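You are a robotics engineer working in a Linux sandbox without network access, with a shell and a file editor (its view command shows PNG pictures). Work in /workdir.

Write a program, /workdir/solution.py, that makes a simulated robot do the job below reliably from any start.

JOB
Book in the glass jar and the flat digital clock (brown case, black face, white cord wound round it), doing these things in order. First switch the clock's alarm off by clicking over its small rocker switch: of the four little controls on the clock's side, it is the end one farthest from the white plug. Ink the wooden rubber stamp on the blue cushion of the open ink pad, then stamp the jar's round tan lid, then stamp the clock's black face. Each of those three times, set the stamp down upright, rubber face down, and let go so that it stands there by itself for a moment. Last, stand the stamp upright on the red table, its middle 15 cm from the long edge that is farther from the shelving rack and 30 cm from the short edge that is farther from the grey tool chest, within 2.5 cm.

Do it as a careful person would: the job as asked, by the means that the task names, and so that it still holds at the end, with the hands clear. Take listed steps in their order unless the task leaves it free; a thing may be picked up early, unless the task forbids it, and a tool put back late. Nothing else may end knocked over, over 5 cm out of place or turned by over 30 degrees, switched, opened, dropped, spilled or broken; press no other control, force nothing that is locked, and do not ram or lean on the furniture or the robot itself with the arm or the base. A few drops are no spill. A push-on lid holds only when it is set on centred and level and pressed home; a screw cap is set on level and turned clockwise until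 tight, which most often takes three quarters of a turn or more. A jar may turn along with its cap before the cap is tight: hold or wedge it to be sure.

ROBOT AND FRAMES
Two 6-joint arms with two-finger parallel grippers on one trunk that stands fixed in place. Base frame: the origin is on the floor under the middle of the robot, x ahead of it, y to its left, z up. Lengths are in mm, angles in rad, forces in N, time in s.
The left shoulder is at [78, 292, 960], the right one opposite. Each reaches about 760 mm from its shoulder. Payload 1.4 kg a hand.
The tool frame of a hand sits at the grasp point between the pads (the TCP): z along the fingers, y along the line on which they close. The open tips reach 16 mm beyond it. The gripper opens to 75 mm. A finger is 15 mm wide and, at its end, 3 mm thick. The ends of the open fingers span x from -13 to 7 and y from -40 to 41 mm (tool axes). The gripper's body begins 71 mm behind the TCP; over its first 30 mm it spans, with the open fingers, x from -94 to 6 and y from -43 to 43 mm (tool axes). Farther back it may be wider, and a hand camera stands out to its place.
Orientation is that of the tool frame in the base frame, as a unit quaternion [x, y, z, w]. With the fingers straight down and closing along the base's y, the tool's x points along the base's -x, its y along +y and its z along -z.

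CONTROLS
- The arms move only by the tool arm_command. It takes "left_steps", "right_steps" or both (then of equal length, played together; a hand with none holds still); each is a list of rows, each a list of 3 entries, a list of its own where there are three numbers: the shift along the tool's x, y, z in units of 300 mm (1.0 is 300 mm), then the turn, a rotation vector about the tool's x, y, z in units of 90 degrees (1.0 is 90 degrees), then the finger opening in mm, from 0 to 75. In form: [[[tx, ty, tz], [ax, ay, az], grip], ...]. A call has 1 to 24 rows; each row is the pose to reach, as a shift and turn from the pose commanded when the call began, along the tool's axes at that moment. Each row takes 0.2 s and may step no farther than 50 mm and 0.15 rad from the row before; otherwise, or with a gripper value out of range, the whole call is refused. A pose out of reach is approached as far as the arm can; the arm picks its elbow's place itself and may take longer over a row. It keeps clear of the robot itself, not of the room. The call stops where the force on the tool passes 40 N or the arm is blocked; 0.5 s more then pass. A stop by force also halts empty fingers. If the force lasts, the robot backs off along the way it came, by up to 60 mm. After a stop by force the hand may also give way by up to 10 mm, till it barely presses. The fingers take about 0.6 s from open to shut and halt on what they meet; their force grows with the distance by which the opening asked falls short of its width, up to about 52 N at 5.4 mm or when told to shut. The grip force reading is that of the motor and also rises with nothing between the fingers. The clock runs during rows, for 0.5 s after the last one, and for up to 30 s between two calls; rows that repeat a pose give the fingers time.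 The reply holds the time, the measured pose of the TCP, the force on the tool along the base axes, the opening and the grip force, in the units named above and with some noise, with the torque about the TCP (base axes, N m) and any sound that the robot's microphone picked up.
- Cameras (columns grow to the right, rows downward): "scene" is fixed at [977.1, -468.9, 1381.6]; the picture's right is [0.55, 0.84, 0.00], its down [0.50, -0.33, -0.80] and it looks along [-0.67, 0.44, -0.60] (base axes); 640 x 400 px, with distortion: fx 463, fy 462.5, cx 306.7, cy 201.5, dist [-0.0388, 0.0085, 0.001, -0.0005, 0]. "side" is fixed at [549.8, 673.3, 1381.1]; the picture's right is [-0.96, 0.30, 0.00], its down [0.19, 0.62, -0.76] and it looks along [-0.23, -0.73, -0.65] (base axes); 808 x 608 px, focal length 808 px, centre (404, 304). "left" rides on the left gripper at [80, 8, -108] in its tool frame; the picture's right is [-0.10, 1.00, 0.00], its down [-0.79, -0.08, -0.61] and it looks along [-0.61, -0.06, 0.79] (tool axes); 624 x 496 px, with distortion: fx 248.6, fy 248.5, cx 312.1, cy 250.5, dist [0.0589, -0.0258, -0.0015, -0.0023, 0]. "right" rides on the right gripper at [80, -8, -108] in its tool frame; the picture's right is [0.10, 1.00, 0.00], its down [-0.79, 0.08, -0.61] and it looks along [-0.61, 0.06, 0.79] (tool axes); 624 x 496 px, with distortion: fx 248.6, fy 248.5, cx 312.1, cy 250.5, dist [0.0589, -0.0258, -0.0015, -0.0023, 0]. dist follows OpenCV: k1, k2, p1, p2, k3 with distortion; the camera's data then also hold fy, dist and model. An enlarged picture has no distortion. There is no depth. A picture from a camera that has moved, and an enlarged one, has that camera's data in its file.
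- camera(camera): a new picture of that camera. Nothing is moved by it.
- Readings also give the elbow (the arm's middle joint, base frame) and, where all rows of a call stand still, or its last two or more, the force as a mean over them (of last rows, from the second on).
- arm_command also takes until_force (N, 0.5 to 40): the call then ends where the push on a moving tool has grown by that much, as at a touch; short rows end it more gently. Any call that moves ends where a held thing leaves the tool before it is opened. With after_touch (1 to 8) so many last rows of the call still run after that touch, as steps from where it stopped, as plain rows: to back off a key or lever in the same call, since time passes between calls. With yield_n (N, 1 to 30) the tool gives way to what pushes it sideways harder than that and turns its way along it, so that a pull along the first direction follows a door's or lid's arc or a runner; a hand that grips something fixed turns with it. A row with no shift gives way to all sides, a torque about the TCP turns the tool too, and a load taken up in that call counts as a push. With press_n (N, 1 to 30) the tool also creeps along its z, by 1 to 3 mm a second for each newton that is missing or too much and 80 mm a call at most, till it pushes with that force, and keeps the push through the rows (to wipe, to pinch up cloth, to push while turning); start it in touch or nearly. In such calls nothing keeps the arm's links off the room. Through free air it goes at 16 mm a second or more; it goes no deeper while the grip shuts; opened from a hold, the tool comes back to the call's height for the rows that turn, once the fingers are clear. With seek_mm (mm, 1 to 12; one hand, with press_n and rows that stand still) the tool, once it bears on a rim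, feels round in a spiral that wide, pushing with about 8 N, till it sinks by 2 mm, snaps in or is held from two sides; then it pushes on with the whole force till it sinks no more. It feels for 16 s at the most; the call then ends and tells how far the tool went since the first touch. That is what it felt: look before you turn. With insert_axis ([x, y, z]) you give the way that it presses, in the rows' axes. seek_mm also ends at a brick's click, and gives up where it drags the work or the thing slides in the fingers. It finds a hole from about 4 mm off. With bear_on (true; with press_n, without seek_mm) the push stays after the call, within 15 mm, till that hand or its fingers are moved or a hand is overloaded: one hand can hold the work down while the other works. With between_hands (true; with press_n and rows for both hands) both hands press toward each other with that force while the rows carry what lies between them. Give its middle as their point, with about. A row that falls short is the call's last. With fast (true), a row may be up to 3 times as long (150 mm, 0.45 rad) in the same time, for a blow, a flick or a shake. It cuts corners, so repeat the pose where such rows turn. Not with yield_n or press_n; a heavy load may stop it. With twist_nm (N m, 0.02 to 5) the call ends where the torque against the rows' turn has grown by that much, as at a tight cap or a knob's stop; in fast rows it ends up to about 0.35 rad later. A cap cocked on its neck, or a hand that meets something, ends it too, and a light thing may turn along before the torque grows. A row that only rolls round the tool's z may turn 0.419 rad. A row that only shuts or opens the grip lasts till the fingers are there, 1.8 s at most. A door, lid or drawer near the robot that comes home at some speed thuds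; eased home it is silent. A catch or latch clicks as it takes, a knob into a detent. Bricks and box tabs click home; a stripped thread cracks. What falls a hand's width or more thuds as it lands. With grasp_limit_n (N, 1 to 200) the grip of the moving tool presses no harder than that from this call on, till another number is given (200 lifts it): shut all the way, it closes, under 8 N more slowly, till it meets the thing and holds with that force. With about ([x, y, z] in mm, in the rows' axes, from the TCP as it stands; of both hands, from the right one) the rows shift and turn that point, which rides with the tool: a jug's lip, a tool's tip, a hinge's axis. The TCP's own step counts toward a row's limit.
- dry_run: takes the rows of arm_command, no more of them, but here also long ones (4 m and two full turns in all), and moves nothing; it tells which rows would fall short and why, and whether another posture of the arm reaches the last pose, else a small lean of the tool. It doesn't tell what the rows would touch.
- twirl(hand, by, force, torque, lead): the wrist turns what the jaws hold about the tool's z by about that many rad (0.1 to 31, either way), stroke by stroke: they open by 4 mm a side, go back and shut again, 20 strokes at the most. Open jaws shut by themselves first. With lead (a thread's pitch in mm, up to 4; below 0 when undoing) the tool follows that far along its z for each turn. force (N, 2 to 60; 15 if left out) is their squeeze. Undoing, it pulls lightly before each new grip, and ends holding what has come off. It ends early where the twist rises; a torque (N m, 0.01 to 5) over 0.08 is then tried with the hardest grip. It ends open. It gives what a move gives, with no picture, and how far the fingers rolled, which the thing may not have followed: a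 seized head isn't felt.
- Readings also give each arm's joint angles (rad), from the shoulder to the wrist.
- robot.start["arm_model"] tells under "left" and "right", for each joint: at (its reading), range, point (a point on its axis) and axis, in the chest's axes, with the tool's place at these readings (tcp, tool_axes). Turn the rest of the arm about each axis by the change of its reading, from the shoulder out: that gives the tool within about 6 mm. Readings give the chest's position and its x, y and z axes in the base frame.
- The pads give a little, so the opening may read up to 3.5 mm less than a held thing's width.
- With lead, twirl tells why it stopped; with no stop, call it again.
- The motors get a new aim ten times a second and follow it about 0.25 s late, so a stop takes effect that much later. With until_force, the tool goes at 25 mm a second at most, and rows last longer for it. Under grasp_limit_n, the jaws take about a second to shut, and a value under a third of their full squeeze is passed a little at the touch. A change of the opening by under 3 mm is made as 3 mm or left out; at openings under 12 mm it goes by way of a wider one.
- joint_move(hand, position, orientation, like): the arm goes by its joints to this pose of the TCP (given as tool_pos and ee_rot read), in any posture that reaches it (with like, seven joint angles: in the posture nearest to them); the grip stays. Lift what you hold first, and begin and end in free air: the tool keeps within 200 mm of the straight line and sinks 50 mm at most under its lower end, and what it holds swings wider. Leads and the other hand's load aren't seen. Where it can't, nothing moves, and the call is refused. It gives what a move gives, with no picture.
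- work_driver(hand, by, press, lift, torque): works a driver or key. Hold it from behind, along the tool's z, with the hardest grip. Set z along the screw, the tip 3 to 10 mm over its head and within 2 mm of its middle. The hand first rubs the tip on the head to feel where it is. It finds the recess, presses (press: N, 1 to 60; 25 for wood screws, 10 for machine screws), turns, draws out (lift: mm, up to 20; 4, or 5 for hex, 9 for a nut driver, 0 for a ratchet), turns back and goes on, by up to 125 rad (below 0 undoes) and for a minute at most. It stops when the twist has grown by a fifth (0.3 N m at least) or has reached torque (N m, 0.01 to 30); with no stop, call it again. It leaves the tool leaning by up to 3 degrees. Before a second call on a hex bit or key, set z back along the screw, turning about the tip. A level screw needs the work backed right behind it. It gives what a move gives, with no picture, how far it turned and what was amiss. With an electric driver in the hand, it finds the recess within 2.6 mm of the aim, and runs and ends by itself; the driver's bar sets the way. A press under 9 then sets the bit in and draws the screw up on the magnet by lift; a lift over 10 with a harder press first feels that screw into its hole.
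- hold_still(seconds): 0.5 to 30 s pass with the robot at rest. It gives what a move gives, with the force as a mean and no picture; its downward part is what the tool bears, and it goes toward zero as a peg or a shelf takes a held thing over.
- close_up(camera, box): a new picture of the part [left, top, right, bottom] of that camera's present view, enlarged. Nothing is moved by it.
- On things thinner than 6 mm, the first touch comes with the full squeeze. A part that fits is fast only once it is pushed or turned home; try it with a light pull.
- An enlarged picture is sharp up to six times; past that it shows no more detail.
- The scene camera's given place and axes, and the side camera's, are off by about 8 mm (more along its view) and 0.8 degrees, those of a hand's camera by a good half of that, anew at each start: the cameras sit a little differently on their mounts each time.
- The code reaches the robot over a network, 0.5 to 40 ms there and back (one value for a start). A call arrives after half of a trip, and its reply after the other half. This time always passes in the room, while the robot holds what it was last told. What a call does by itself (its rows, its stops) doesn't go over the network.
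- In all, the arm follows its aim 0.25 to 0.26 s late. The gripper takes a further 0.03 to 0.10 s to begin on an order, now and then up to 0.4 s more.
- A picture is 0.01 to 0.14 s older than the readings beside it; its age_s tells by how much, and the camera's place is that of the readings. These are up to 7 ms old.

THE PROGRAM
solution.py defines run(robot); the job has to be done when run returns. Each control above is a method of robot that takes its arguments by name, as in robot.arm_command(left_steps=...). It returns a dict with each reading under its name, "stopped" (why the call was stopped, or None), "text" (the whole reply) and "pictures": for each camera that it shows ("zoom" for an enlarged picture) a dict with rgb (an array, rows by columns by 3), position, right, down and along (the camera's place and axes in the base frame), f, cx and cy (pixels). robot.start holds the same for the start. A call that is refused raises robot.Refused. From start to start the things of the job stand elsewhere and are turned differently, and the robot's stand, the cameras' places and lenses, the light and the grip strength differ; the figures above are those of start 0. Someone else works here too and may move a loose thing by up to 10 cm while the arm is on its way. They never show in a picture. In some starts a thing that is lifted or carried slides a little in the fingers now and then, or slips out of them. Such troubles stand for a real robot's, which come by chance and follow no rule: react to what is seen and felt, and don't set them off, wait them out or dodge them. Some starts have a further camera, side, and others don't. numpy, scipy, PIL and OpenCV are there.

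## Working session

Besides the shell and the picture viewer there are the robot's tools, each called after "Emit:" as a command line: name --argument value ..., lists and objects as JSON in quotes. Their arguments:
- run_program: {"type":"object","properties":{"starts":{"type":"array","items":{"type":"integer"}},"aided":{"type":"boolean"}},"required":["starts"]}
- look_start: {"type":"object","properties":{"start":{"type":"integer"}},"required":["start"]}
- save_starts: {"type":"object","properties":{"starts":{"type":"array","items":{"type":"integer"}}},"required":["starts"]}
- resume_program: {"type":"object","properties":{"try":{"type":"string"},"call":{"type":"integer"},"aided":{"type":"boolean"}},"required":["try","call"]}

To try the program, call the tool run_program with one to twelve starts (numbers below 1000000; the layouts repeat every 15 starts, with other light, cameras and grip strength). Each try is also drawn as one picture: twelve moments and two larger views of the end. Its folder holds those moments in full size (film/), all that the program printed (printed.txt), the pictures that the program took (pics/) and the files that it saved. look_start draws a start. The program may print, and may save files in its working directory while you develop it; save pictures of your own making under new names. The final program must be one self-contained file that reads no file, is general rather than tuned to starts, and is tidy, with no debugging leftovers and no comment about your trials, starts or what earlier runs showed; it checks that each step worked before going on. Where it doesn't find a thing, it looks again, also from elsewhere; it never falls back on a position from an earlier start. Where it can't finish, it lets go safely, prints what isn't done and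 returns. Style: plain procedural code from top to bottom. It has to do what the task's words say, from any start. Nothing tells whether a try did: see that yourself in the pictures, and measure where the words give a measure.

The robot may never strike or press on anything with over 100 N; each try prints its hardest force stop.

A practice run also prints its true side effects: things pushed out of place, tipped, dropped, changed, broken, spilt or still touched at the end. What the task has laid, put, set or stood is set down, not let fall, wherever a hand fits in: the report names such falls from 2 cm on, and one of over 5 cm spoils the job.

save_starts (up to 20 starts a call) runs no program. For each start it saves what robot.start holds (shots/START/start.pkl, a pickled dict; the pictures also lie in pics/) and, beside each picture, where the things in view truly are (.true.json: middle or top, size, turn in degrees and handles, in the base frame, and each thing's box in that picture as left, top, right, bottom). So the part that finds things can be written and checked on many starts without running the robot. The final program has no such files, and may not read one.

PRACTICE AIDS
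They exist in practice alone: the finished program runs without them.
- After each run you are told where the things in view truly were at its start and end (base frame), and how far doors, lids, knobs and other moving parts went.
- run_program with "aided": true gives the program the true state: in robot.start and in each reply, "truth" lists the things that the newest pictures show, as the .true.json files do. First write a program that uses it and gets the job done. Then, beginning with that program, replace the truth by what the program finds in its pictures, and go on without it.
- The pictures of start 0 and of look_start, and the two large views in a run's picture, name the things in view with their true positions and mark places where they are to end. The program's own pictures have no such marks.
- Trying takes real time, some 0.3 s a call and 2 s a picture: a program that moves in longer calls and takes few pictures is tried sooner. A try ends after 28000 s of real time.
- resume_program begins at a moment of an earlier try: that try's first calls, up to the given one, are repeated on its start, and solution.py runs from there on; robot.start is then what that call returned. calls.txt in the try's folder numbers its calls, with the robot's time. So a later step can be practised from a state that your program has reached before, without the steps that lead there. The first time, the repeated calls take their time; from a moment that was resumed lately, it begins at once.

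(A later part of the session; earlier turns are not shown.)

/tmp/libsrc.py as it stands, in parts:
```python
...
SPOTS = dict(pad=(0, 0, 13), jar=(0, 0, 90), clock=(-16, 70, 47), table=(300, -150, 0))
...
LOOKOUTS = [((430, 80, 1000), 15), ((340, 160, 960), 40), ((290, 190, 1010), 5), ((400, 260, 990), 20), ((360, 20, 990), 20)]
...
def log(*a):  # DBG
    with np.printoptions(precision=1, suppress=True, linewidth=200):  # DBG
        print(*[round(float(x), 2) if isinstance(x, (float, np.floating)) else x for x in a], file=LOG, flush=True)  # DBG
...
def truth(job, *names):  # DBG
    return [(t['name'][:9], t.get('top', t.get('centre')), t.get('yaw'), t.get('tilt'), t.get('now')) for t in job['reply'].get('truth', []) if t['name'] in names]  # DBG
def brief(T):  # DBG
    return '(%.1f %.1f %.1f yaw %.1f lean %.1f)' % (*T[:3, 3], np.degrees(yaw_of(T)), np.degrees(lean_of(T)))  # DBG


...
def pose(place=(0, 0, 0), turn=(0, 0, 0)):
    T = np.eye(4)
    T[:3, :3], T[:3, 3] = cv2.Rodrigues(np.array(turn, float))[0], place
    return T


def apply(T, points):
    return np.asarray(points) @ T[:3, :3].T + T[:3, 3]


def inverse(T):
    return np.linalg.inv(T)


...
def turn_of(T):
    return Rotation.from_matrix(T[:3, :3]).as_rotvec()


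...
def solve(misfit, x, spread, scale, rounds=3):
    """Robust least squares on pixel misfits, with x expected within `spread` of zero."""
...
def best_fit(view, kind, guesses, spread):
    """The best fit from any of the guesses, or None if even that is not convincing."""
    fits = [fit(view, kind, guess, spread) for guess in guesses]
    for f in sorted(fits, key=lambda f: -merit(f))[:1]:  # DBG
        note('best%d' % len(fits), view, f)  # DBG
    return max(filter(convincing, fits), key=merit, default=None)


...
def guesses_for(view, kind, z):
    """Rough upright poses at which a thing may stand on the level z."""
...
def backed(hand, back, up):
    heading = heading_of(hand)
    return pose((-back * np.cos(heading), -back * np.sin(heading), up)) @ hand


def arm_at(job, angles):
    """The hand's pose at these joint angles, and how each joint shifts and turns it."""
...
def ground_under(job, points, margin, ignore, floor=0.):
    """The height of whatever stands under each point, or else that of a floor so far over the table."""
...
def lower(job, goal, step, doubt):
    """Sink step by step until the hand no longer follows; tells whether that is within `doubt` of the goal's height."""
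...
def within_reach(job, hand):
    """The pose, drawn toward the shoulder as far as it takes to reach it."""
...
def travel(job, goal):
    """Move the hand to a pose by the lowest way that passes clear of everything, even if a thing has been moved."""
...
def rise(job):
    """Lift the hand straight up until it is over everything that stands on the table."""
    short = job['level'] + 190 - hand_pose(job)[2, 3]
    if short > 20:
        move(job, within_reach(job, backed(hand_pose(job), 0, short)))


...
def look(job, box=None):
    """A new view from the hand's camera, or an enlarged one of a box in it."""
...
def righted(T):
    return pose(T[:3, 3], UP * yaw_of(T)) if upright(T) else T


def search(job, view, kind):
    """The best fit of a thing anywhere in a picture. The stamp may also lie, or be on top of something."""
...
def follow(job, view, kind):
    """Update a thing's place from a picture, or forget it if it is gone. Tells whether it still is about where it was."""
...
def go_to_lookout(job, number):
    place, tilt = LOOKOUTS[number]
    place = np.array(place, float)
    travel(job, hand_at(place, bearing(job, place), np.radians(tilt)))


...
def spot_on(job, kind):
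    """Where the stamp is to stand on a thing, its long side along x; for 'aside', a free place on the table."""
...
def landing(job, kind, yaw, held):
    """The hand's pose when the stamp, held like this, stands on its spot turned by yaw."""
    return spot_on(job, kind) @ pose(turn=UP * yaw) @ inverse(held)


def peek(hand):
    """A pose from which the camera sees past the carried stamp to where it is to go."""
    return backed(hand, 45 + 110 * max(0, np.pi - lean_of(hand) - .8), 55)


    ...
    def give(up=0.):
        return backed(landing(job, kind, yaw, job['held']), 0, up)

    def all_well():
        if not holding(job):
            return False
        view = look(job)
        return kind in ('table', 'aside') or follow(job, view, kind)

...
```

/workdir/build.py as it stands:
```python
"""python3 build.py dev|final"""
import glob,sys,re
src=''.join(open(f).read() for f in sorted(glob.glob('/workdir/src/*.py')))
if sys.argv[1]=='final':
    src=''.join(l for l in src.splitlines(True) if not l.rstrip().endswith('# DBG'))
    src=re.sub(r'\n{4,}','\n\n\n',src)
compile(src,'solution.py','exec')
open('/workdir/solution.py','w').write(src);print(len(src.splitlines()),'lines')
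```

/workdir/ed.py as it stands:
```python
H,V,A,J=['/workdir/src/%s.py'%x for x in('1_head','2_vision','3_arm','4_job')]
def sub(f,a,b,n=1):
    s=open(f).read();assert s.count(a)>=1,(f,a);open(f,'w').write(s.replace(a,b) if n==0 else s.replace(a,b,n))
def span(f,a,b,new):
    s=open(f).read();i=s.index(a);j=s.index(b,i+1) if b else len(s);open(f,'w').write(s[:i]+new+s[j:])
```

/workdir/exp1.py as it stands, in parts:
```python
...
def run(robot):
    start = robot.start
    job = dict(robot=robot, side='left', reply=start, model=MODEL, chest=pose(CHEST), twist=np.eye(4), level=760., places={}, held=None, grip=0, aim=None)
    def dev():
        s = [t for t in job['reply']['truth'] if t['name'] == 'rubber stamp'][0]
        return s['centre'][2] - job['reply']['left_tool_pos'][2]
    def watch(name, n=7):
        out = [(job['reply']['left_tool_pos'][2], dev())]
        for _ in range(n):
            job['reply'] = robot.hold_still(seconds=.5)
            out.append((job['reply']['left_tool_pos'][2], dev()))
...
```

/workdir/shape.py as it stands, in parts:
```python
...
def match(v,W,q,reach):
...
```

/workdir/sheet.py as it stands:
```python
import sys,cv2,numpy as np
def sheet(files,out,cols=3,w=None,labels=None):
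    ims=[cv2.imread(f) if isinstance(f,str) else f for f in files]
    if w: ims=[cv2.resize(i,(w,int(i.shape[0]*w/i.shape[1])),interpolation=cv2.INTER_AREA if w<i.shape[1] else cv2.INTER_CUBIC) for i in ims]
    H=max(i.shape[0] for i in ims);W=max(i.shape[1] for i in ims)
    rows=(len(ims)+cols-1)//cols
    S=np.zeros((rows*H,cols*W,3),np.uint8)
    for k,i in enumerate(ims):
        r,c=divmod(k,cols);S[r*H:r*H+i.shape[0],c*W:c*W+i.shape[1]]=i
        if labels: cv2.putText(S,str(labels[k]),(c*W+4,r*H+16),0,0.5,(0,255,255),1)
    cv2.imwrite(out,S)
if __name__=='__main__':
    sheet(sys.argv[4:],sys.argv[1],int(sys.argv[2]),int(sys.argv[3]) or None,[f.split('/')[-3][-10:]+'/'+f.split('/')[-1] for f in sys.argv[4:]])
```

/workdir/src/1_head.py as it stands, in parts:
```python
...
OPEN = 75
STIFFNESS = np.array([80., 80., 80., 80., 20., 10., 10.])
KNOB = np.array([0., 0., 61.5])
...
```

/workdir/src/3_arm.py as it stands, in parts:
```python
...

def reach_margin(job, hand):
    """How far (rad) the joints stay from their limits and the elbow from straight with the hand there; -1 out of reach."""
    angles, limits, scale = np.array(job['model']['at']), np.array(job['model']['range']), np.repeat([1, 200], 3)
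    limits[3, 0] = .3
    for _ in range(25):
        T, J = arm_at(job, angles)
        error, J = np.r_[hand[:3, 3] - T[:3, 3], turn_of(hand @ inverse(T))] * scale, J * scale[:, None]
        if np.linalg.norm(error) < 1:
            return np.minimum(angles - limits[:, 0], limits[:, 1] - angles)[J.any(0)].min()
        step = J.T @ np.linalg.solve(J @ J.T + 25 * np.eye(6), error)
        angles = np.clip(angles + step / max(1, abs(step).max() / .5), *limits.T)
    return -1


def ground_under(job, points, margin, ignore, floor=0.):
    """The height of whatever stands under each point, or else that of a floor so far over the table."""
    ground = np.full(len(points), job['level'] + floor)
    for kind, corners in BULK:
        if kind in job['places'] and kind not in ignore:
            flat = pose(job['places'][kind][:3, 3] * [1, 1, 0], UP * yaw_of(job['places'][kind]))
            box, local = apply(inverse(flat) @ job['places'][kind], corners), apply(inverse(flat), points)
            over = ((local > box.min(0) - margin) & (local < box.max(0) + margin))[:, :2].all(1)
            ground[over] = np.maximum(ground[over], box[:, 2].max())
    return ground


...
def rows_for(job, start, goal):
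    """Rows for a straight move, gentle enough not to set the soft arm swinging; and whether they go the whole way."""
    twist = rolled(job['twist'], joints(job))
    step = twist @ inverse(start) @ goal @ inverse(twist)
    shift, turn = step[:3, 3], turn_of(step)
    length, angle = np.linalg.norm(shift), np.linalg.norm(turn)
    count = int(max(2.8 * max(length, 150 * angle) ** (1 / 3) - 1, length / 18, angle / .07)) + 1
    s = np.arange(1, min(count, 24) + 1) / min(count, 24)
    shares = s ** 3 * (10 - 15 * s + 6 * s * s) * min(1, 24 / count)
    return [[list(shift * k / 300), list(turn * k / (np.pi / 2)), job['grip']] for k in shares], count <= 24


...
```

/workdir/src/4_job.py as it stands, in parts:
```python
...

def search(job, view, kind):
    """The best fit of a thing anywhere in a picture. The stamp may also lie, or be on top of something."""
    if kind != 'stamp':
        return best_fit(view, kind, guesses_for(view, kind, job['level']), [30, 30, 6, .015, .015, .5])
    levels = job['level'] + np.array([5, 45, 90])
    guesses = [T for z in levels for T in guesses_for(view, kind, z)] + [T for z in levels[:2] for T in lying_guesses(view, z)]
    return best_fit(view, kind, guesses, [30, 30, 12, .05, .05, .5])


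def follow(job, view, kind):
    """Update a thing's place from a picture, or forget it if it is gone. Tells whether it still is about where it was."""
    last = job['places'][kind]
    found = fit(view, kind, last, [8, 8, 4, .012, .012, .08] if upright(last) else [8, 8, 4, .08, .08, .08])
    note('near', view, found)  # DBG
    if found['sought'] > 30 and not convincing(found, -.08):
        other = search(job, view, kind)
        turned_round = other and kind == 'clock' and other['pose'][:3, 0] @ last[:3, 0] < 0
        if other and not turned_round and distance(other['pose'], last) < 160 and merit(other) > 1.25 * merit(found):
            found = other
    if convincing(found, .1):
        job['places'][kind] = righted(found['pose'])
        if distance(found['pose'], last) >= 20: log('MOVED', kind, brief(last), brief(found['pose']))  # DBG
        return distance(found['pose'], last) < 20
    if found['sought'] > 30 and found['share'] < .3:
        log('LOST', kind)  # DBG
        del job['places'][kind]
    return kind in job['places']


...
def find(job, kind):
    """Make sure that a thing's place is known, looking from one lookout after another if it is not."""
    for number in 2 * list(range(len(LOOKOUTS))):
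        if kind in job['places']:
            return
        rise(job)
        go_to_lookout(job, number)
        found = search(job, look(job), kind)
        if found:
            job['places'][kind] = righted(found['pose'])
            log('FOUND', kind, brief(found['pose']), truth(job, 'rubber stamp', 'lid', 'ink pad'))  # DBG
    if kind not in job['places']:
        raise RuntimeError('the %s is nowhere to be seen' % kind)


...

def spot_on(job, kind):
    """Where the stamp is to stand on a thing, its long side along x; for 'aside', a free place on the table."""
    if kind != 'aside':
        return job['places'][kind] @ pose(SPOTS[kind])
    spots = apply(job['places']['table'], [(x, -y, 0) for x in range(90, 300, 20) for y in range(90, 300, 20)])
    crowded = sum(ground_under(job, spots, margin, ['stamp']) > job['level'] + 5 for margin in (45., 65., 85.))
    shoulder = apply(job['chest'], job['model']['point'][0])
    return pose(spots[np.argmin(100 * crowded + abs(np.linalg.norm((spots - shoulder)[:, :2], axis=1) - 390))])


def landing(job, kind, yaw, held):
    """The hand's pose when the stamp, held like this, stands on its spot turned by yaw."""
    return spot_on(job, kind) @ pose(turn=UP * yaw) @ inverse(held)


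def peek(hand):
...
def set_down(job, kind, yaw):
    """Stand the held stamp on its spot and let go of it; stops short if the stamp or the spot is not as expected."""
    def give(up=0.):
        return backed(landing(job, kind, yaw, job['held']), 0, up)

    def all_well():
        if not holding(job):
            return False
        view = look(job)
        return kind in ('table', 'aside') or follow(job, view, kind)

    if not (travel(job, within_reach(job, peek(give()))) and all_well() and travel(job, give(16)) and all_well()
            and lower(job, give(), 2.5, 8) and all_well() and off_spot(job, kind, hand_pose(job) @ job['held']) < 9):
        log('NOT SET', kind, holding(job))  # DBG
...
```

Emit:
resume_program --try "016_start3" --call 126 --aided true

```text
start 3: the program ran to its end; ended at 355 s after 79 calls; force stops 0; side effects: stamp is still touched; picture: runs/017_start3/film.png
truly, at the start (base frame, mm): alarm switch middle [505.0, -136.0, 786.0], turned to 12.0 degrees (shut -12.0, open 12.0); rubber stamp middle [530.0, 106.0, 799.0], turned -135.0 degrees; ink pad top [425.0, 18.0, 774.0], turned -138.0 degrees; lid middle [643.0, 134.0, 837.0], turned -135.0 degrees; digital clock middle [621.0, -196.0, 785.0], turned -135.0 degrees; red table top [1150.0, 350.0, 760.0], turned -135.0 degrees; ink pad middle [449.0, -9.0, 768.0], turned -138.0 degrees; alarm set button middle [528.0, -114.0, 786.0], slid to -0.0 (shut 0.0, open 2.0); frosted glass jar middle [643.0, 134.0, 797.0], turned -135.0 degrees; clock plug middle [579.0, -97.0, 814.0], turned -42.0 degrees
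truly, at the end (base frame, mm): alarm switch middle [505.0, -135.0, 786.0], turned to -12.0 degrees (shut -12.0, open 12.0); rubber stamp middle [512.0, -112.0, 922.0], turned -136.0 degrees; ink pad top [425.0, 18.0, 774.0], turned -139.0 degrees; lid middle [643.0, 134.0, 837.0], turned -135.0 degrees; digital clock middle [621.0, -196.0, 785.0], turned -135.0 degrees; red table top [1150.0, 350.0, 760.0], turned -135.0 degrees; clock plug middle [579.0, -97.0, 814.0], turned -42.0 degrees; clock cord middle [597.0, -176.0, 792.0]; number 6 strip outlet middle [652.0, -29.0, 789.0], slid to -0.0 (shut 0.0, open 0.0); ink pad middle [449.0, -9.0, 768.0], turned -139.0 degrees; flash rate dial middle [719.0, -184.0, 838.0], turned to 0.0 degrees (shut 0.0, open 270.0); number 3 strip outlet middle [698.0, -63.0, 789.0], slid to -0.0 (shut 0.0, open 0.0); strobe plug middle [759.0, -186.0, 888.0], turned 19.0 degrees; number 5 strip outlet middle [694.0, 29.0, 789.0], slid to -0.0 (shut 0.0, open 0.0); strobe switch middle [752.0, -213.0, 840.0], turned to -12.0 degrees (shut -12.0, open 12.0); power strip middle [719.0, 14.0, 779.0], turned -127.0 degrees
truly, parts that move: alarm switch turns from -12 (shut) to 12 (open) degrees: 12 at the start, -12 to 12 on the way, -12 at the end; alarm set button slides from 0 (shut) to 2 (open) mm: -0 at the start, -0 to -0 on the way, -0 at the end; number 6 strip outlet slides from 0 (shut) to 0 (open) mm: -0 at the start, -0 to -0 on the way, -0 at the end; number 5 strip outlet slides from 0 (shut) to 0 (open) mm: -0 at the start, -0 to -0 on the way, -0 at the end; number 3 strip outlet slides from 0 (shut) to 0 (open) mm: -0 at the start, -0 to -0 on the way, -0 at the end; number 4 strip outlet slides from 0 (shut) to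 0 (open) mm: -0 at the start, -0 to -0 on the way, -0 at the end; flash rate dial turns from 0 (shut) to 270 (open) degrees: 0 at the start, 0 to 0 on the way, 0 at the end; strobe switch turns from -12 (shut) to 12 (open) degrees: -12 at the start, -12 to -12 on the way, -12 at the end
```

```bash
cd /workdir && cat runs/017_start3/log.txt | grep -v movel | cut -c1-220
```

```text
cart12 el 0.49 t 223.3 z [929.4 925.9 925.7 925.5 925.4 925.1 922.3 922.2] dev [  1.6 -12.9 -13.7 -13.5 -13.4 -13.1 -13.3 -13.2]
  back el 1.32 t 236.1 z [933.4 933.4 933.5] dev [-11.4 -11.4 -11.5]
cart24 el 0.55 t 248.7 z [941.6 941.5 941.4 941.3 941.2 941.2 941.1 941.1] dev [-13.6 -13.5 -13.4 -13.3 -13.2 -13.2 -13.1 -13.1]
  back el 1.32 t 261.6 z [933.6 933.7 933.8] dev [-11.6 -11.7 -11.8]
joint12 el 0.52 t 271.8 z [948.4 944.5 944.3 943.8 942.8 942.6 942.5 942.3] dev [ -7.4 -13.5 -13.3 -12.8 -12.8 -12.6 -12.5 -13.3]
  back el 1.32 t 284.8 z [932.6 932.6 932.8] dev [-11.6 -11.6 -11.8]
joint20 el 0.53 t 296.6 z [939.3 939.3 939.2 939.2 939.2 939.1 939.1 939.1] dev [-13.3 -13.3 -13.2 -13.2 -13.2 -13.1 -13.1 -13.1]
  back el 1.32 t 309.3 z [933.7 933.8 933.9] dev [-11.7 -11.8 -11.9]
cart12 near el 0.82 t 319.5 z [936.5 936.5 936.6 936.6 936.6 936.6 936.6 936.6] dev [-12.5 -12.5 -12.6 -12.6 -12.6 -12.6 -12.6 -12.6]
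  back el 1.32 t 332.2 z [932.  932.1 932.2] dev [-12.  -12.1 -11.2]
joint12 near el 0.84 t 342.4 z [937.6 937.7 937.8 937.8 937.8 937.8 937.9 937.9] dev [-11.6 -11.7 -11.8 -11.8 -11.8 -11.8 -11.9 -11.9]
  back el 1.32 t 355.2 z [933.7 933.8 933.9] dev [-11.7 -11.8 -11.9]
```

```bash
cd /workdir
for d in runs/01[456]_start*; do echo -n "${d:5} "; awk '/^PLAN/{p=$0} / el /{for(i=1;i<=NF;i++) if($i=="el") e=$(i+1)} /release at/{split(p,a," "); gsub(/.*\[|\].*/,"",p); n=split(p,b," "); printf "%s t%d e%s | ", a[2], b[2], e}' $d/log.txt; echo; done; cat offl.py; python3 - <<'EOF'
import glob,re
for d in sorted(glob.glob('/workdir/runs/01[456]_start*')):
    z={};o=[]
    for l in open(d+'/log.txt'):
        m=re.match(r'\s+near (\w+) \((\S+) (\S+) (\S+) .* (\d+) (\S+)$',l)
        if m and float(m[6])>.5: z[m[1]]=float(m[4])
        if l.startswith('survey'): lev=re.search(r"'table': '\(\S+ \S+ (\S+)",l); lev=lev and lev[1]
        if l.startswith('  grip 0') and 'stamp' in z and not o: o.append('stamp0 %.0f'%z['stamp'])
        if l.startswith('TRY table') and len(o)==1: o.append('pad %.0f jar %.0f clock %.0f'%(z['pad'],z['jar'],z['clock']))
        if 'lowered' in l and len(o)==2: o.append('touch %.0f'%(float(lev)+float(l.split(']')[0].split()[-1])))
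    print(d[14:],lev,*o)
EOF
```

```text
014_start0 pad t40 e | jar t40 e | clock t44 e | table t44 e | 
014_start5 pad t40 e | jar t40 e | clock t44 e | table t48 e | table t40 e | table t40 e | table t40 e | table t40 e | table t40 e | table t40 e | table t40 e | table t40 e | table t40 e | table t40 e | table t40 e | 
014_start7 pad t40 e | jar t40 e | clock t44 e | clock t44 e | table t44 e | table t40 e | table t40 e | 
015_start1 pad t40 e | jar t40 e | clock t44 e | 
015_start2 pad t40 e | jar t40 e | clock t40 e | clock t44 e | table t40 e | 
015_start3 pad t40 e | jar t44 e | 
015_start4 pad t40 e | jar t40 e | clock t40 e | table t40 e | 
015_start6 pad t40 e | jar t40 e | clock t44 e | clock t44 e | clock t44 e | table t44 e | 
015_start8 pad t40 e | jar t40 e | clock t40 e | table t40 e | 
016_start1 pad t40 e1.75 | jar t40 e1.11 | clock t48 e0.91 | table t48 e2.08 | 
016_start10 pad t40 e2.17 | jar t40 e1.33 | clock t44 e0.83 | table t44 e2.23 | 
016_start11 pad t36 e2.55 | jar t32 e1.17 | clock t40 e1.02 | table t40 e2.1 | 
016_start13 pad t40 e2.45 | jar t40 e1.35 | clock t44 e0.69 | table t48 e2.25 | 
016_start3 pad t40 e1.89 | jar t48 e0.95 | aside t40 e2.18 | aside t40 e2.16 | clock t68 e2.59 | aside t40 e2.18 | aside t40 e2.18 | aside t40 e2.18 | aside t40 e2.18 | 
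016_start9 pad t32 e2.46 | jar t28 e1.26 | clock t40 e1.12 | 
import lib,pickle,numpy as np,time,sys
from jo import world
L=lib.load('4');L.log=lambda *a:print('',*[np.int32(np.round(x)) if isinstance(x,np.ndarray) else x for x in a[1:]],end='')
for s in range(15):
    st=pickle.load(open(f'shots/{s}/start.pkl','rb'))
    job=dict(model=st['arm_model']['left'],chest=L.pose(st['chest position']),twist=np.eye(4),level=760.,places=world(s),held=None,grip=75);t=time.time()
    print(s,end='')
    for kind in ('pad','jar','clock','table'):
        g=L.plan_grasp(job,kind,0);S=job['places'].pop('stamp');job['held']=L.inverse(g)@S
        yaw=L.plan_landing(job,kind);job['places']['stamp']=L.spot_on(job,kind)@L.pose(turn=L.UP*yaw);job['held']=None
    print(' t %.1f'%(time.time()-t))
014_start0 763.5 stamp0 763 pad 768 jar 767 clock 768 touch 770
014_start5 758.9 stamp0 759 pad 761 jar 763 clock 764 touch 759
014_start7 766.0 stamp0 769 pad 764 jar 770 clock 780 touch 769
015_start1 759.5 stamp0 756 pad 758 jar 759 clock 760
015_start2 763.2 stamp0 762 pad 768 jar 768 clock 772 touch 765
015_start3 758.8 stamp0 753
015_start4 763.7 stamp0 768 pad 768 jar 772 clock 770 touch 767
015_start6 758.3 stamp0 755 pad 761 jar 757 clock 760 touch 754
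015_start8 758.2 stamp0 754 pad 755 jar 756 clock 759 touch 760
016_start1 759.1 stamp0 756 pad 757 jar 760 clock 760 touch 755
016_start10 764.6 stamp0 767 pad 768 jar 769 clock 775 touch 768
016_start11 758.8 stamp0 755 pad 754 jar 758 clock 757 touch 756
016_start13 762.6 stamp0 763 pad 764 jar 766 clock 770 touch 762
016_start3 759.9 stamp0 753
016_start9 770.3 stamp0 776 pad 773 jar 777 clock 783 touch 781
```

```bash
cd /workdir && for s in 11 10; do awk '/TRY clock/{f=1} f&&/grip 0/{g=1} g{print} g&&/STOOD/{exit}' runs/016_start$s/log.txt | grep -v "held stamp\|best9 stamp\|look " | sed -e "s/\[('rubber st', /T /" -e 's/, None)\]//' -e 's/  */ /g' -e 's/ w 29.. / /' -e 's/ t [0-9.]* # .*//' | cut -c1-150 | tail -22; done
```

```text
 travel 1 [1]
 movel 11 (498.0 -85.3 877.0 yaw -39.2 lean 38.6) err [ 0.1 -0.1 -0.5] [ 0.1 -0.3 -0.4] F [-9.3 8.2 -1.7] w 30.2 el 1.02
 in hand: knob [-0.4 -0. -6. ] axis [-38.3 -0.5] w 30.2 T [492.0, -91.0, 861.0], -136.0, 1
 near clock (558.3 -121.9 756.5 yaw 45.3 lean 0.8) 364 0.61
 movel 3 (499.2 -85.8 874.0 yaw -39.8 lean 38.5) err [ 0. -0.8 2.3] [ 0.2 -0.2 0.3] F [-2.2 0.8 -0.4] w 30.2 el 0.99
 movel 3 (499.6 -86.3 873.8 yaw -39.8 lean 38.4) err [-0.7 -0.6 1.3] [-0. -0. 0.1] F [-1. 0.5 0.6] w 30.2 el 0.99
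 movel 3 (499.5 -86.4 872.6 yaw -39.8 lean 38.3) err [-0.6 -0.2 -0.3] [0. 0.1 0.3] F [-3. 2.5 0.3] w 30.2 el 0.99
 movel 3 (499.5 -86.3 869.8 yaw -39.7 lean 38.2) err [ 0.4 -0.9 1.2] [-0.3 0. -0.1] F [-2. 1.4 0. ] w 30.2 el 1.0
 movel 3 (499.9 -86.6 868.5 yaw -39.7 lean 38.3) err [ 0.7 -0.7 2. ] [-0.4 -0.2 -0. ] F [ 2.5 -3.5 1.8] w 30.2 el 1.0
 movel 3 (500.2 -86.6 868.0 yaw -39.7 lean 38.5) err [-0.5 0. -2.9] [ 0.2 0.4 -0. ] F [ 0.9 -1.6 1.3] w 30.2 el 1.0
 movel 3 (499.8 -86.3 862.6 yaw -39.7 lean 38.2) err [-0.9 0.2 0. ] [ 0.2 0.4 -0. ] F [-1.1 1.7 0.3] w 30.2 el 1.0
 movel 3 (499.5 -86.1 860.1 yaw -39.8 lean 38.1) err [ 1.2 -0.8 1.4] [ 0. -0.3 -0.4] F [ 0.3 -0.1 1.7] w 30.2 el 1.01
 movel 3 (500.2 -86.4 859.0 yaw -40.0 lean 38.3) err [ 3.8 -2.7 2.1] [-0.7 -1. 0.1] F [ 3.6 -3.8 2.4] w 30.2 el 1.02
 lowered [16.5 16.3 15.1 12.3 11. 10.5 5.1 2.6 1.5 1.1] [ 3.6 -3.8 2.4]
 in hand: knob [-0. -0.5 -5.8] axis [-38.1 -0.5] w 30.2 T [497.0, -97.0, 846.0], -137.0, 1
 near clock (559.2 -120.1 756.4 yaw 45.6 lean 0.7) 376 0.59
 release at [-1. -6.7 0.7] T [497.0, -97.0, 846.0], -137.0, 1
 grip 75 74.9 0.0 at [502.4 -87.8 858. ] F [ 0.7 -0.9 0.9]
 movel 11 (471.4 -61.1 908.5 yaw -40.0 lean 39.0) err [ 1.6 -0. -10.4] [0.6 0.5 0. ] F [ 4.4 -3.9 0.3] w 74.9 el 1.23
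 near stamp (502.2 -88.4 804.4 yaw 43.9 lean 0.4) 67 0.74
 near clock (557.7 -119.0 756.8 yaw 45.5 lean 0.5) 439 0.69
STOOD clock [-1. -9. 0.5] T [497.0, -96.0, 845.0], -137.0, 0, None), ('digital c', [551.0, -126.0, 785.0], -135.0, 0
 travel 1 [1]
 movel 11 (487.7 -169.4 895.6 yaw -63.7 lean 43.8) err [ 0.2 -1.4 1.6] [-0.1 -0.1 -0.4] F [-5.5 5.9 -2. ] w 30.2 el 0.8
 in hand: knob [-0.2 -0.1 -4.8] axis [-43.5 -0.2] w 30.2 T [491.0, -160.0, 864.0], 45.0, 1
 near clock (546.8 -208.4 774.4 yaw 43.9 lean 0.5) 302 0.54
 best4 clock (546.9 -208.5 774.4 yaw 43.9 lean 0.4) 313 0.56
 movel 3 (488.1 -171.4 894.7 yaw -64.2 lean 43.7) err [-0.5 -0.1 0.4] [-0.2 0. -0.2] F [-6.1 6.1 -1.3] w 30.2 el 0.8
 movel 3 (488.0 -171.7 892.6 yaw -64.2 lean 43.6) err [-0.1 -1. 0.7] [ 0.1 0.2 -0. ] F [ 1.3 -1.3 0.8] w 30.2 el 0.77
 movel 3 (488.1 -172.2 890.8 yaw -64.1 lean 43.5) err [-0.2 -0.5 2.3] [-0.1 0.1 -0.1] F [1.4 0.2 1.4] w 30.2 el 0.77
 movel 3 (488.1 -172.2 890.6 yaw -64.1 lean 43.5) err [-1.5 1.3 -7.6] [0.5 0.4 0. ] F [ 3.3 -3.2 0.9] w 30.2 el 0.8
 movel 3 (487.6 -171.5 880.5 yaw -64.1 lean 43.2) err [ 1. -1.2 3.7] [-0.3 -0.1 -0. ] F [ 7.6 -6.6 1.4] w 30.2 el 0.8
 movel 3 (488.4 -172.2 881.7 yaw -64.1 lean 43.5) err [-0.4 0.2 -1.8] [0.1 0.1 0. ] F [ 3.2 -2.2 0.9] w 30.2 el 0.81
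 movel 3 (488.1 -171.9 877.4 yaw -64.1 lean 43.4) err [ 2. -2.7 2.8] [-0.6 -0.8 0.1] F [ 9.5 -9.4 1.4] w 30.2 el 0.83
 lowered [17.9 15.8 14. 13.8 3.7 4.9 0.6 0.9] [ 9.5 -9.4 1.4]
 in hand: knob [-0.8 -0.6 -4. ] axis [-43.5 -1.4] w 30.2 T [494.0, -163.0, 846.0], 45.0, 0
 near clock (546.7 -207.9 775.0 yaw 44.4 lean 0.3) 346 0.52
 best4 clock (560.9 -220.3 772.9 yaw 44.9 lean 0.7) 230 0.33
 release at [ 0.1 -5.6 0.2] T [494.0, -163.0, 846.0], 45.0, 0
 grip 75 74.2 0.1 at [ 489. -173.3 875.6] F [ 4.8 -4.2 0.9]
 movel 11 (469.5 -132.8 922.5 yaw -64.4 lean 43.8) err [-2.6 -1.9 -6.8] [0.6 0.6 0.1] F [ 5.4 -5.4 0.3] w 74.2 el 1.12
 near stamp (493.3 -170.8 820.3 yaw -135.2 lean 0.3) 81 0.8
 near clock (550.2 -204.6 774.7 yaw 44.4 lean 0.2) 360 0.61
STOOD clock [-1.1 -6. -1.4] T [494.0, -164.0, 845.0], 45.0, 0, None), ('digital c', [551.0, -196.0, 785.0], -135.0, 0
```

```bash
cd /workdir && grep -n "^PLAN\|^FOUND\|^ASIDE\|^LAID\|^survey" runs/016_start3/log.txt | cut -c1-130; awk '/ASIDE/{n++} n==2&&/in hand/{l=$0} n==3{print l; exit}' runs/016_start3/log.txt | cut -c1-200; grep "near clock" runs/016_start3/log.txt | awk '{print $3,$4,$5,$7,$10,$11}' | tail -12 | tr '\n' ';'
```

```text
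37:survey {'jar': '(646.0 141.7 759.9 yaw 2.0 lean 0.0)', 'stamp': '(531.8 114.7 759.9 yaw 43.2 lean 0.0)', 'pad': '(427.1 31.5 75
100:PLAN pad [-10.   40.    0.    2.4  40. ] 4 0
159:PLAN jar [ 0.  48.  60.  -0.4 48. ] 4 0
213:PLAN clock [-10.   60.    0.    0.9  60. ] 4 0
261:FOUND clock (626.0 -187.1 761.7 yaw 44.3 lean 0.3) [('rubber st', [413.0, 75.0, 995.0], -123.0, 43, None), ('ink pad', [425.0,
292:FOUND clock (627.2 -138.7 761.9 yaw 134.7 lean 0.4) [('rubber st', [412.0, 72.0, 996.0], -124.0, 42, None), ('ink pad', [425.0
293:ASIDE
321:LAID [(np.True_, np.float64(-0.2)), (np.True_, np.float64(-0.2)), (np.True_, np.float64(-0.2)), (np.True_, np.float64(-0.3)), 
342:PLAN clock [-10.   68.    0.    3.5  68. ] 1 0
364:ASIDE
390:LAID [(np.True_, np.float64(-0.2)), (np.True_, np.float64(-0.2)), (np.True_, np.float64(-0.2)), (np.True_, np.float64(-0.2)), 
413:PLAN aside [  0.   40.  192.    4.2  40. ] 4 0
463:PLAN aside [  0.   40.  192.    0.2  40. ] 4 0
513:PLAN clock [29.9 68.   0.   3.5 68. ] 1 0
534:ASIDE
563:PLAN clock [-10.   68.    0.    0.6  68. ] 1 0
583:ASIDE
610:LAID [(np.True_, np.float64(-0.3)), (np.True_, np.float64(-0.3)), (np.True_, np.float64(-0.3)), (np.True_, np.float64(-0.2)), 
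632:PLAN aside [-0.  40.  84.  -2.4 40. ] 4 0
689:PLAN aside [ 0.  40.  84.  -0.1 40. ] 4 0
741:PLAN aside [ 0.  40.  84.   0.1 40. ] 4 0
793:PLAN aside [ 0.  40.  84.   0.4 40. ] 4 0
   in hand: knob [-3.1  0.7 -1.2] axis [-67.4   0.1] w 29.9 [('rubber st', [454.0, 203.0, 824.0], 14.0, 0, None)]
(629.1 -187.2 759.4 45.0 323 0.61;(629.6 -188.0 757.4 44.9 281 0.49;(627.9 -189.8 756.9 44.6 297 0.51;(628.1 -190.1 756.8 44.6 290 0.5;(629.3 -189.3 757.0 45.1 291 0.5;(630.0 -189.3 757.6 45.2 280 0.48;(629.8 -189.5 757.7 45.2 279 0.48;(627.9 -190.7 761.1 44.8 342 0.64;(633.7 -195.6 753.9 44.4 142 0.62;(635.0 -196.2 752.5 43.9 24 0.06;(632.8 -195.5 753.9 44.0 143 0.59;(630.3 -206.2 750.4 37.4 23 0.04;
```

```bash
cd /workdir && sed -n 286,292p runs/016_start3/log.txt | cut -c1-120; cat lib.py; cat show.py; python3 show.py 016_start3 38 35 s=1
```

```text
  movel 17 (430.0 80.0 1000.0 yaw -30.8 lean 15.0) err [-0.5 -5.6  7.6] [-1.2 -1.8  0.3] F [ 4.  -2.7  1. ] w 29.9 el 0.
  look 38 # 142
   held stamp (393.8 95.4 966.7 yaw 55.7 lean 40.2) 85 0.73
   best9 stamp (393.1 95.9 968.0 yaw 55.3 lean 40.7) 89 0.76
   in hand: knob [-0.1  0.  -6.3] axis [-57.4  -0. ] w 29.9 [('rubber st', [412.0, 72.0, 996.0], -124.0, 42, None)]
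   best4 clock (627.2 -138.7 761.9 yaw 134.7 lean 0.4) 78 0.61
FOUND clock (627.2 -138.7 761.9 yaw 134.7 lean 0.4) [('rubber st', [412.0, 72.0, 996.0], -124.0, 42, None), ('ink pad', 
"""dev helper: load src/*.py into a namespace"""
import glob,types,sys
def load(upto='9'):
    m=types.ModuleType('lib');m.__dict__['__name__']='lib'
    src=''.join(open(f).read() for f in sorted(glob.glob('/workdir/src/*.py')) if f.split('/')[-1][0]<=upto)
    open('/tmp/libsrc.py','w').write(src)
    exec(compile(src,'/tmp/libsrc.py','exec'),m.__dict__)
    return m
import cv2,numpy as np
def draw(L,view,items,scale=1.5,gain=None):
    im=view['image'][...,::-1]
    im=np.clip((im*(gain or 1))**0.8*255,0,255).astype(np.uint8)
    im=cv2.resize(im,None,fx=scale,fy=scale,interpolation=cv2.INTER_CUBIC)
    for c in cv2.findContours(view['hidden'],cv2.RETR_LIST,cv2.CHAIN_APPROX_NONE)[0]: cv2.polylines(im,[np.int32(c*scale)],True,(120,60,120))
    for kind,T in items:
        m,_=L.match_outline(view,kind,T,3);r=L.edge_misfit(view,m,T) if len(m) else []
        for col,parts in L.SHAPES[kind]:
            P,N=L.outline(view,T,parts)
            if len(P):
                for a in np.clip(L.project(view,L.apply(T,P)),-99,9999): cv2.circle(im,(int((a[0]+.5)*scale),int((a[1]+.5)*scale)),0,(0,200,255),-1)
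        for a,e in zip(m,r):
            if abs(e)<1.5: cv2.circle(im,(int((a[5]+.5)*scale),int((a[6]+.5)*scale)),1 if scale>1.9 else 0,(0,255,0),-1)
    return im
"""python3 show.py RUN n1 n2 ... [crop=x0,y0,x1,y1] [s=scale] [c=cols] : overlays of logged fits"""
import lib,sys,pickle,json,glob,cv2,numpy as np
from sheet import sheet
L=lib.load('4')
def loadpic(f):
    p=json.load(open(f.replace('.png','.json')));p['rgb']=cv2.imread(f)[...,::-1].copy();return p
def views(run):
    tape=pickle.load(open(run+'/tape.pkl','rb'));files=sorted(f for f in glob.glob(run+'/pics/*.png') if not f.split('/')[-1].startswith('000') and ('left' in f or 'zoom' in f))
    V=[t for t in tape if t[0]=='view'];out={}
    byn={int(f.split('/')[-1][:3]):f for f in files};lefts=[f for f in files if 'left' in f]
    if len(files)==len(V): lefts=files
    for t,f in zip(V,lefts): out[t[1]]=(t,f,[(x[2],x[3],x[4],x[5]) for x in tape if x[0]=='fit' and x[1]==t[1]])
    return out
def build(e):
    t,f,fits=e;job=dict(t[4],reply=t[3],places=dict(t[5]));return job,L.make_view(job,loadpic(f))
if __name__=='__main__':
    run=glob.glob('runs/'+sys.argv[1]+'*')[0];o=dict(a.split('=') for a in sys.argv[2:] if '=' in a);V=views(run);ims=[];lab=[];s=float(o.get('s',1))
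    for n in [int(a) for a in sys.argv[2:] if '=' not in a]:
        job,v=build(V[n]);im=lib.draw(L,v,[(k,T) for k,T,c,sh in V[n][2]] if 'raw' not in o else [],s)
        if 'crop' in o: x0,y0,x1,y1=[int(int(a)*s) for a in o['crop'].split(',')];im=im[y0:y1,x0:x1]
        ims.append(im);lab.append('%d '%n+' '.join('%s %d %.2f'%(k,c,sh) for k,T,c,sh in V[n][2]))
    sheet(ims,'v/a.png',int(o.get('c',3)),None,lab)
```

View /workdir/v/a.png

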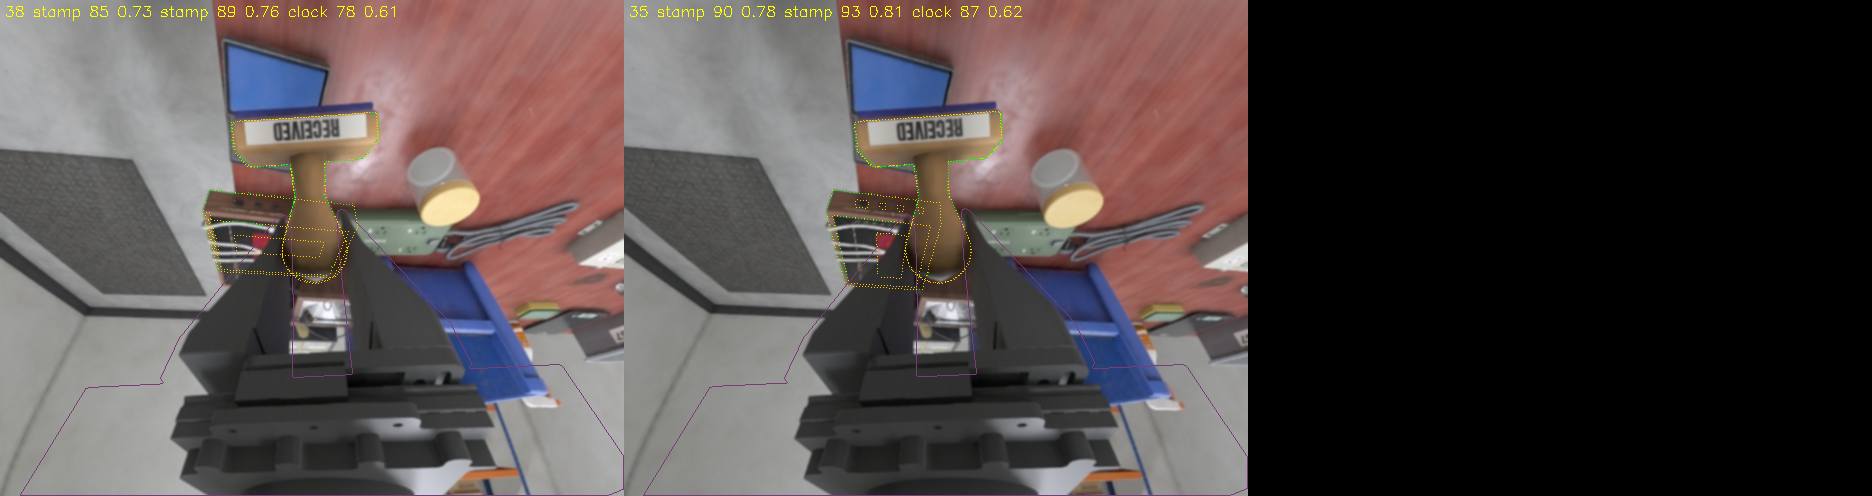

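```bash
cd /workdir && cat > p.py <<'EOF'
from ed import *
span(A,"def reach_margin(job, hand):","def ground_under(",'''def angles_for(job, hand):
    """The joint angles that bring the hand nearest to a pose, and whether they bring it there."""
    angles, limits, scale = np.array(job['model']['at']), np.array(job['model']['range']), np.repeat([1, 200], 3)
    limits[ELBOW, 0] = STRETCHED
    for _ in range(25):
        T, J = arm_at(job, angles)
        error, J = np.r_[hand[:3, 3] - T[:3, 3], turn_of(hand @ inverse(T))] * scale, J * scale[:, None]
        if np.linalg.norm(error) < 1:
            return angles, True
        step = J.T @ np.linalg.solve(J @ J.T + 25 * np.eye(6), error)
        angles = np.clip(angles + step / max(1, abs(step).max() / .5), *limits.T)
    return angles, False


def reach_margin(job, hand):
    """How far (rad) the joints stay from their limits and the arm from being stretched with the hand there; -1 out of reach."""
    (angles, reached), (low, high) = angles_for(job, hand), np.transpose(job['model']['range'])
    return min(*np.minimum(angles - low, high - angles)[low < high], .75 * (angles[ELBOW] - STRETCHED)) if reached else -1


''')
sub(H,"STIFFNESS =","ELBOW, STRETCHED = 3, .3\nSTIFFNESS =")
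sub(A,"""    count = int(max(2.8 * max(length, 150 * angle) ** (1 / 3) - 1, length / 18, angle / .07)) + 1
""","""    swing = abs(angles_for(job, goal)[0] - angles_for(job, start)[0])[:ELBOW + 1].max()
    count = int(max(2.8 * max(length, 150 * angle) ** (1 / 3) - 1, length / 18, angle / .07, swing / .04)) + 1
""")
sub(J,'''def search(job, view, kind):
    """The best fit of a thing anywhere in a picture. The stamp may also lie, or be on top of something."""
    if kind != 'stamp':
        return best_fit(view, kind, guesses_for(view, kind, job['level']), [30, 30, 6, .015, .015, .5])
''','''def search(job, view, kind, last=None):
    """The best fit of a thing anywhere in a picture. The stamp may also lie, or be on top of something."""
    if kind != 'stamp':
        guesses = guesses_for(view, kind, job['level'])
        if kind == 'clock' and last is not None:    # when it is half hidden, its corners look alike
            guesses = [last] + [T for T in guesses if T[:3, 0] @ last[:3, 0] > .7]
        return best_fit(view, kind, guesses, [30, 30, 6, .015, .015, .5])
''')
sub(J,'''        other = search(job, view, kind)
        turned_round = other and kind == 'clock' and other['pose'][:3, 0] @ last[:3, 0] < 0
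        if other and not turned_round and distance''','''        other = search(job, view, kind, last)
        if other and distance''')
sub(J,"        del job['places'][kind]\n","        job['lost'][kind] = job['places'].pop(kind)\n")
sub(J,'''    for number in 2 * list(range(len(LOOKOUTS))):
        if kind in job['places']:
            return
        rise(job)
        go_to_lookout(job, number)
        found = search(job, look(job), kind)
        if found:
            job['places'][kind] = righted(found['pose'])
            log('FOUND', kind, brief(found['pose']), truth(job, 'rubber stamp', 'lid', 'ink pad'))  # DBG
''','''    for last in (job['lost'].get(kind), None):
        for number in range(len(LOOKOUTS)):
            if kind in job['places']:
                return
            rise(job)
            go_to_lookout(job, number)
            found = search(job, look(job), kind, last)
            if found:
                job['places'][kind] = righted(found['pose'])
                log('FOUND', kind, brief(found['pose']), truth(job, 'rubber stamp', 'lid', 'ink pad'))  # DBG
''')
sub(J,"places={}, held=None","places={}, lost={}, held=None")
span(J,"def spot_on(job, kind):","def landing(",'''def spot_on(job, kind):
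    """Where the stamp is to stand on a thing, its long side along x; for 'aside', a free place on the table."""
    if kind not in ('table', 'aside'):
        return job['places'][kind] @ pose(SPOTS[kind])
    table = job['places']['table'].copy()
    table[2, 3] = np.median([T[2, 3] for other, T in job['places'].items() if other != 'stamp'])    # those were seen from nearer
    if kind == 'table':
        return table @ pose(SPOTS[kind])
    spots = apply(table, [(x, -y, 0) for x in range(90, 300, 20) for y in range(90, 300, 20)])
    crowded = sum(ground_under(job, spots, margin, ['stamp']) > job['level'] + 5 for margin in (45., 65., 85.))
    shoulder = apply(job['chest'], job['model']['point'][0])
    return pose(spots[np.argmin(100 * crowded + abs(np.linalg.norm((spots - shoulder)[:, :2], axis=1) - 390))])


''')
sub(J,'''    def give(up=0.):
        return backed(landing(job, kind, yaw, job['held']), 0, up)
''','''    def give(up=0.):
        return backed(landing(job, kind, yaw, job['held']), 3, up)    # at the touch, the wrist yields a little outward
''')
sub(J,'''        return kind in ('table', 'aside') or follow(job, view, kind)

    if not (travel(job, within_reach(job, peek(give()))) and all_well() and travel(job, give(16)) and all_well()
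            and lower(job, give(), 2.5, 8) and''','''        return on_table or follow(job, view, kind)

    on_table = kind in ('table', 'aside')
    doubt = 16 if on_table else 8
    if not (travel(job, within_reach(job, peek(give()))) and all_well() and travel(job, give(doubt + 8)) and all_well()
            and lower(job, give(), 2.5, doubt) and''')
EOF
python3 p.py && python3 build.py dev && sed -i "s/places=world(s),held/places=world(s),lost={},held/" offl.py && python3 offl.py | cut -c1-200
```

```text
1142 lines
0 pad [ 20  36   0 -15  36] 4 0 jar [-20  36  12  20  36] 4 0 clock [-10  48   0   7  48] 4 0 table [ 0 48 36 -1 48] 4 0 t 1.6
1 pad [-20  40 180  20  40] 4 0 jar [10 40 36 -1 40] 4 0 clock [ 0 48  0 -7 48] 4 0 table [ 0 48 36 -1 48] 4 0 t 1.6
2 pad [ 40  40 180 -39  40] 4 0 jar [ 30  40 240 -18  40] 4 0 clock [ 20  48 180 -11  48] 4 0 table [  0  48 216  -1  48] 4 0 t 1.6
3 pad [-10  40   0   2  40] 4 0 jar [ 0 44 24  5 44] 4 0 clock [ 0 60  0  3 60] 4 0 table [ 0 60 36  2 60] 4 0 t 2.2
4 pad [-10  32 180   1  32] 4 0 jar [-10  36  24  -3  36] 4 0 clock [ 0 40  0  8 40] 4 0 table [ 0 40 36 -5 40] 4 0 t 1.5
5 pad [ 20  40 180 -21  40] 4 0 jar [-20  44   0  15  44] 4 0 clock [-20  48   0   9  48] 4 0 table [ 0 48 36 -1 48] 4 0 t 1.5
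6 pad [ 30  40 180 -40  40] 4 0 jar [ 30  40 240 -27  40] 4 0 clock [ 20  48 180 -11  48] 4 0 table [  0  48 216  -1  48] 4 0 t 1.5
7 pad [-40  40 180  49  40] 4 0 jar [ 20  44  48 -26  44] 4 0 clock [10 48  0 -9 48] 4 0 table [ 0 48 36 -1 48] 4 0 t 1.4
8 pad [-20  40 180  13  40] 4 0 jar [ 0 40 36 -5 40] 4 0 clock [ 0 40  0 -4 40] 4 0 table [ 0 40 36 -5 40] 4 0 t 1.4
9 pad [-30  36 180  28  36] 4 0 jar [20 36 36 -8 36] 4 0 clock [ 0 40  0 -4 40] 4 0 table [ 0 40 36 -5 40] 4 0 t 1.3
10 pad [ 40  40   0 -43  40] 4 0 jar [ 20  40 240 -25  40] 4 0 clock [ 20  48 180 -11  48] 4 0 table [  0  48 216  -1  48] 4 0 t 1.6
11 pad [-10  32   0  17  32] 4 0 jar [ 0 32 36  2 32] 4 0 clock [ 0 40  0 -4 40] 4 0 table [ 0 40 36 -5 40] 4 0 t 1.7
12 pad [10 40  0 -5 40] 4 0 jar [-10  40  12  10  40] 4 0 clock [-10  48   0   7  48] 4 0 table [ 0 48 36 -1 48] 4 0 t 1.5
13 pad [10 40  0 -7 40] 4 0 jar [-10  40  12  11  40] 4 0 clock [-10  48   0   7  48] 4 0 table [ 0 48 36 -1 48] 4 0 t 1.5
14 pad [ 30  40   0 -34  40] 4 0 jar [-30  40   0  28  40] 4 0 clock [-10  48   0  19  48] 4 0 table [ 0 48 36 -1 48] 4 0 t 1.5
```

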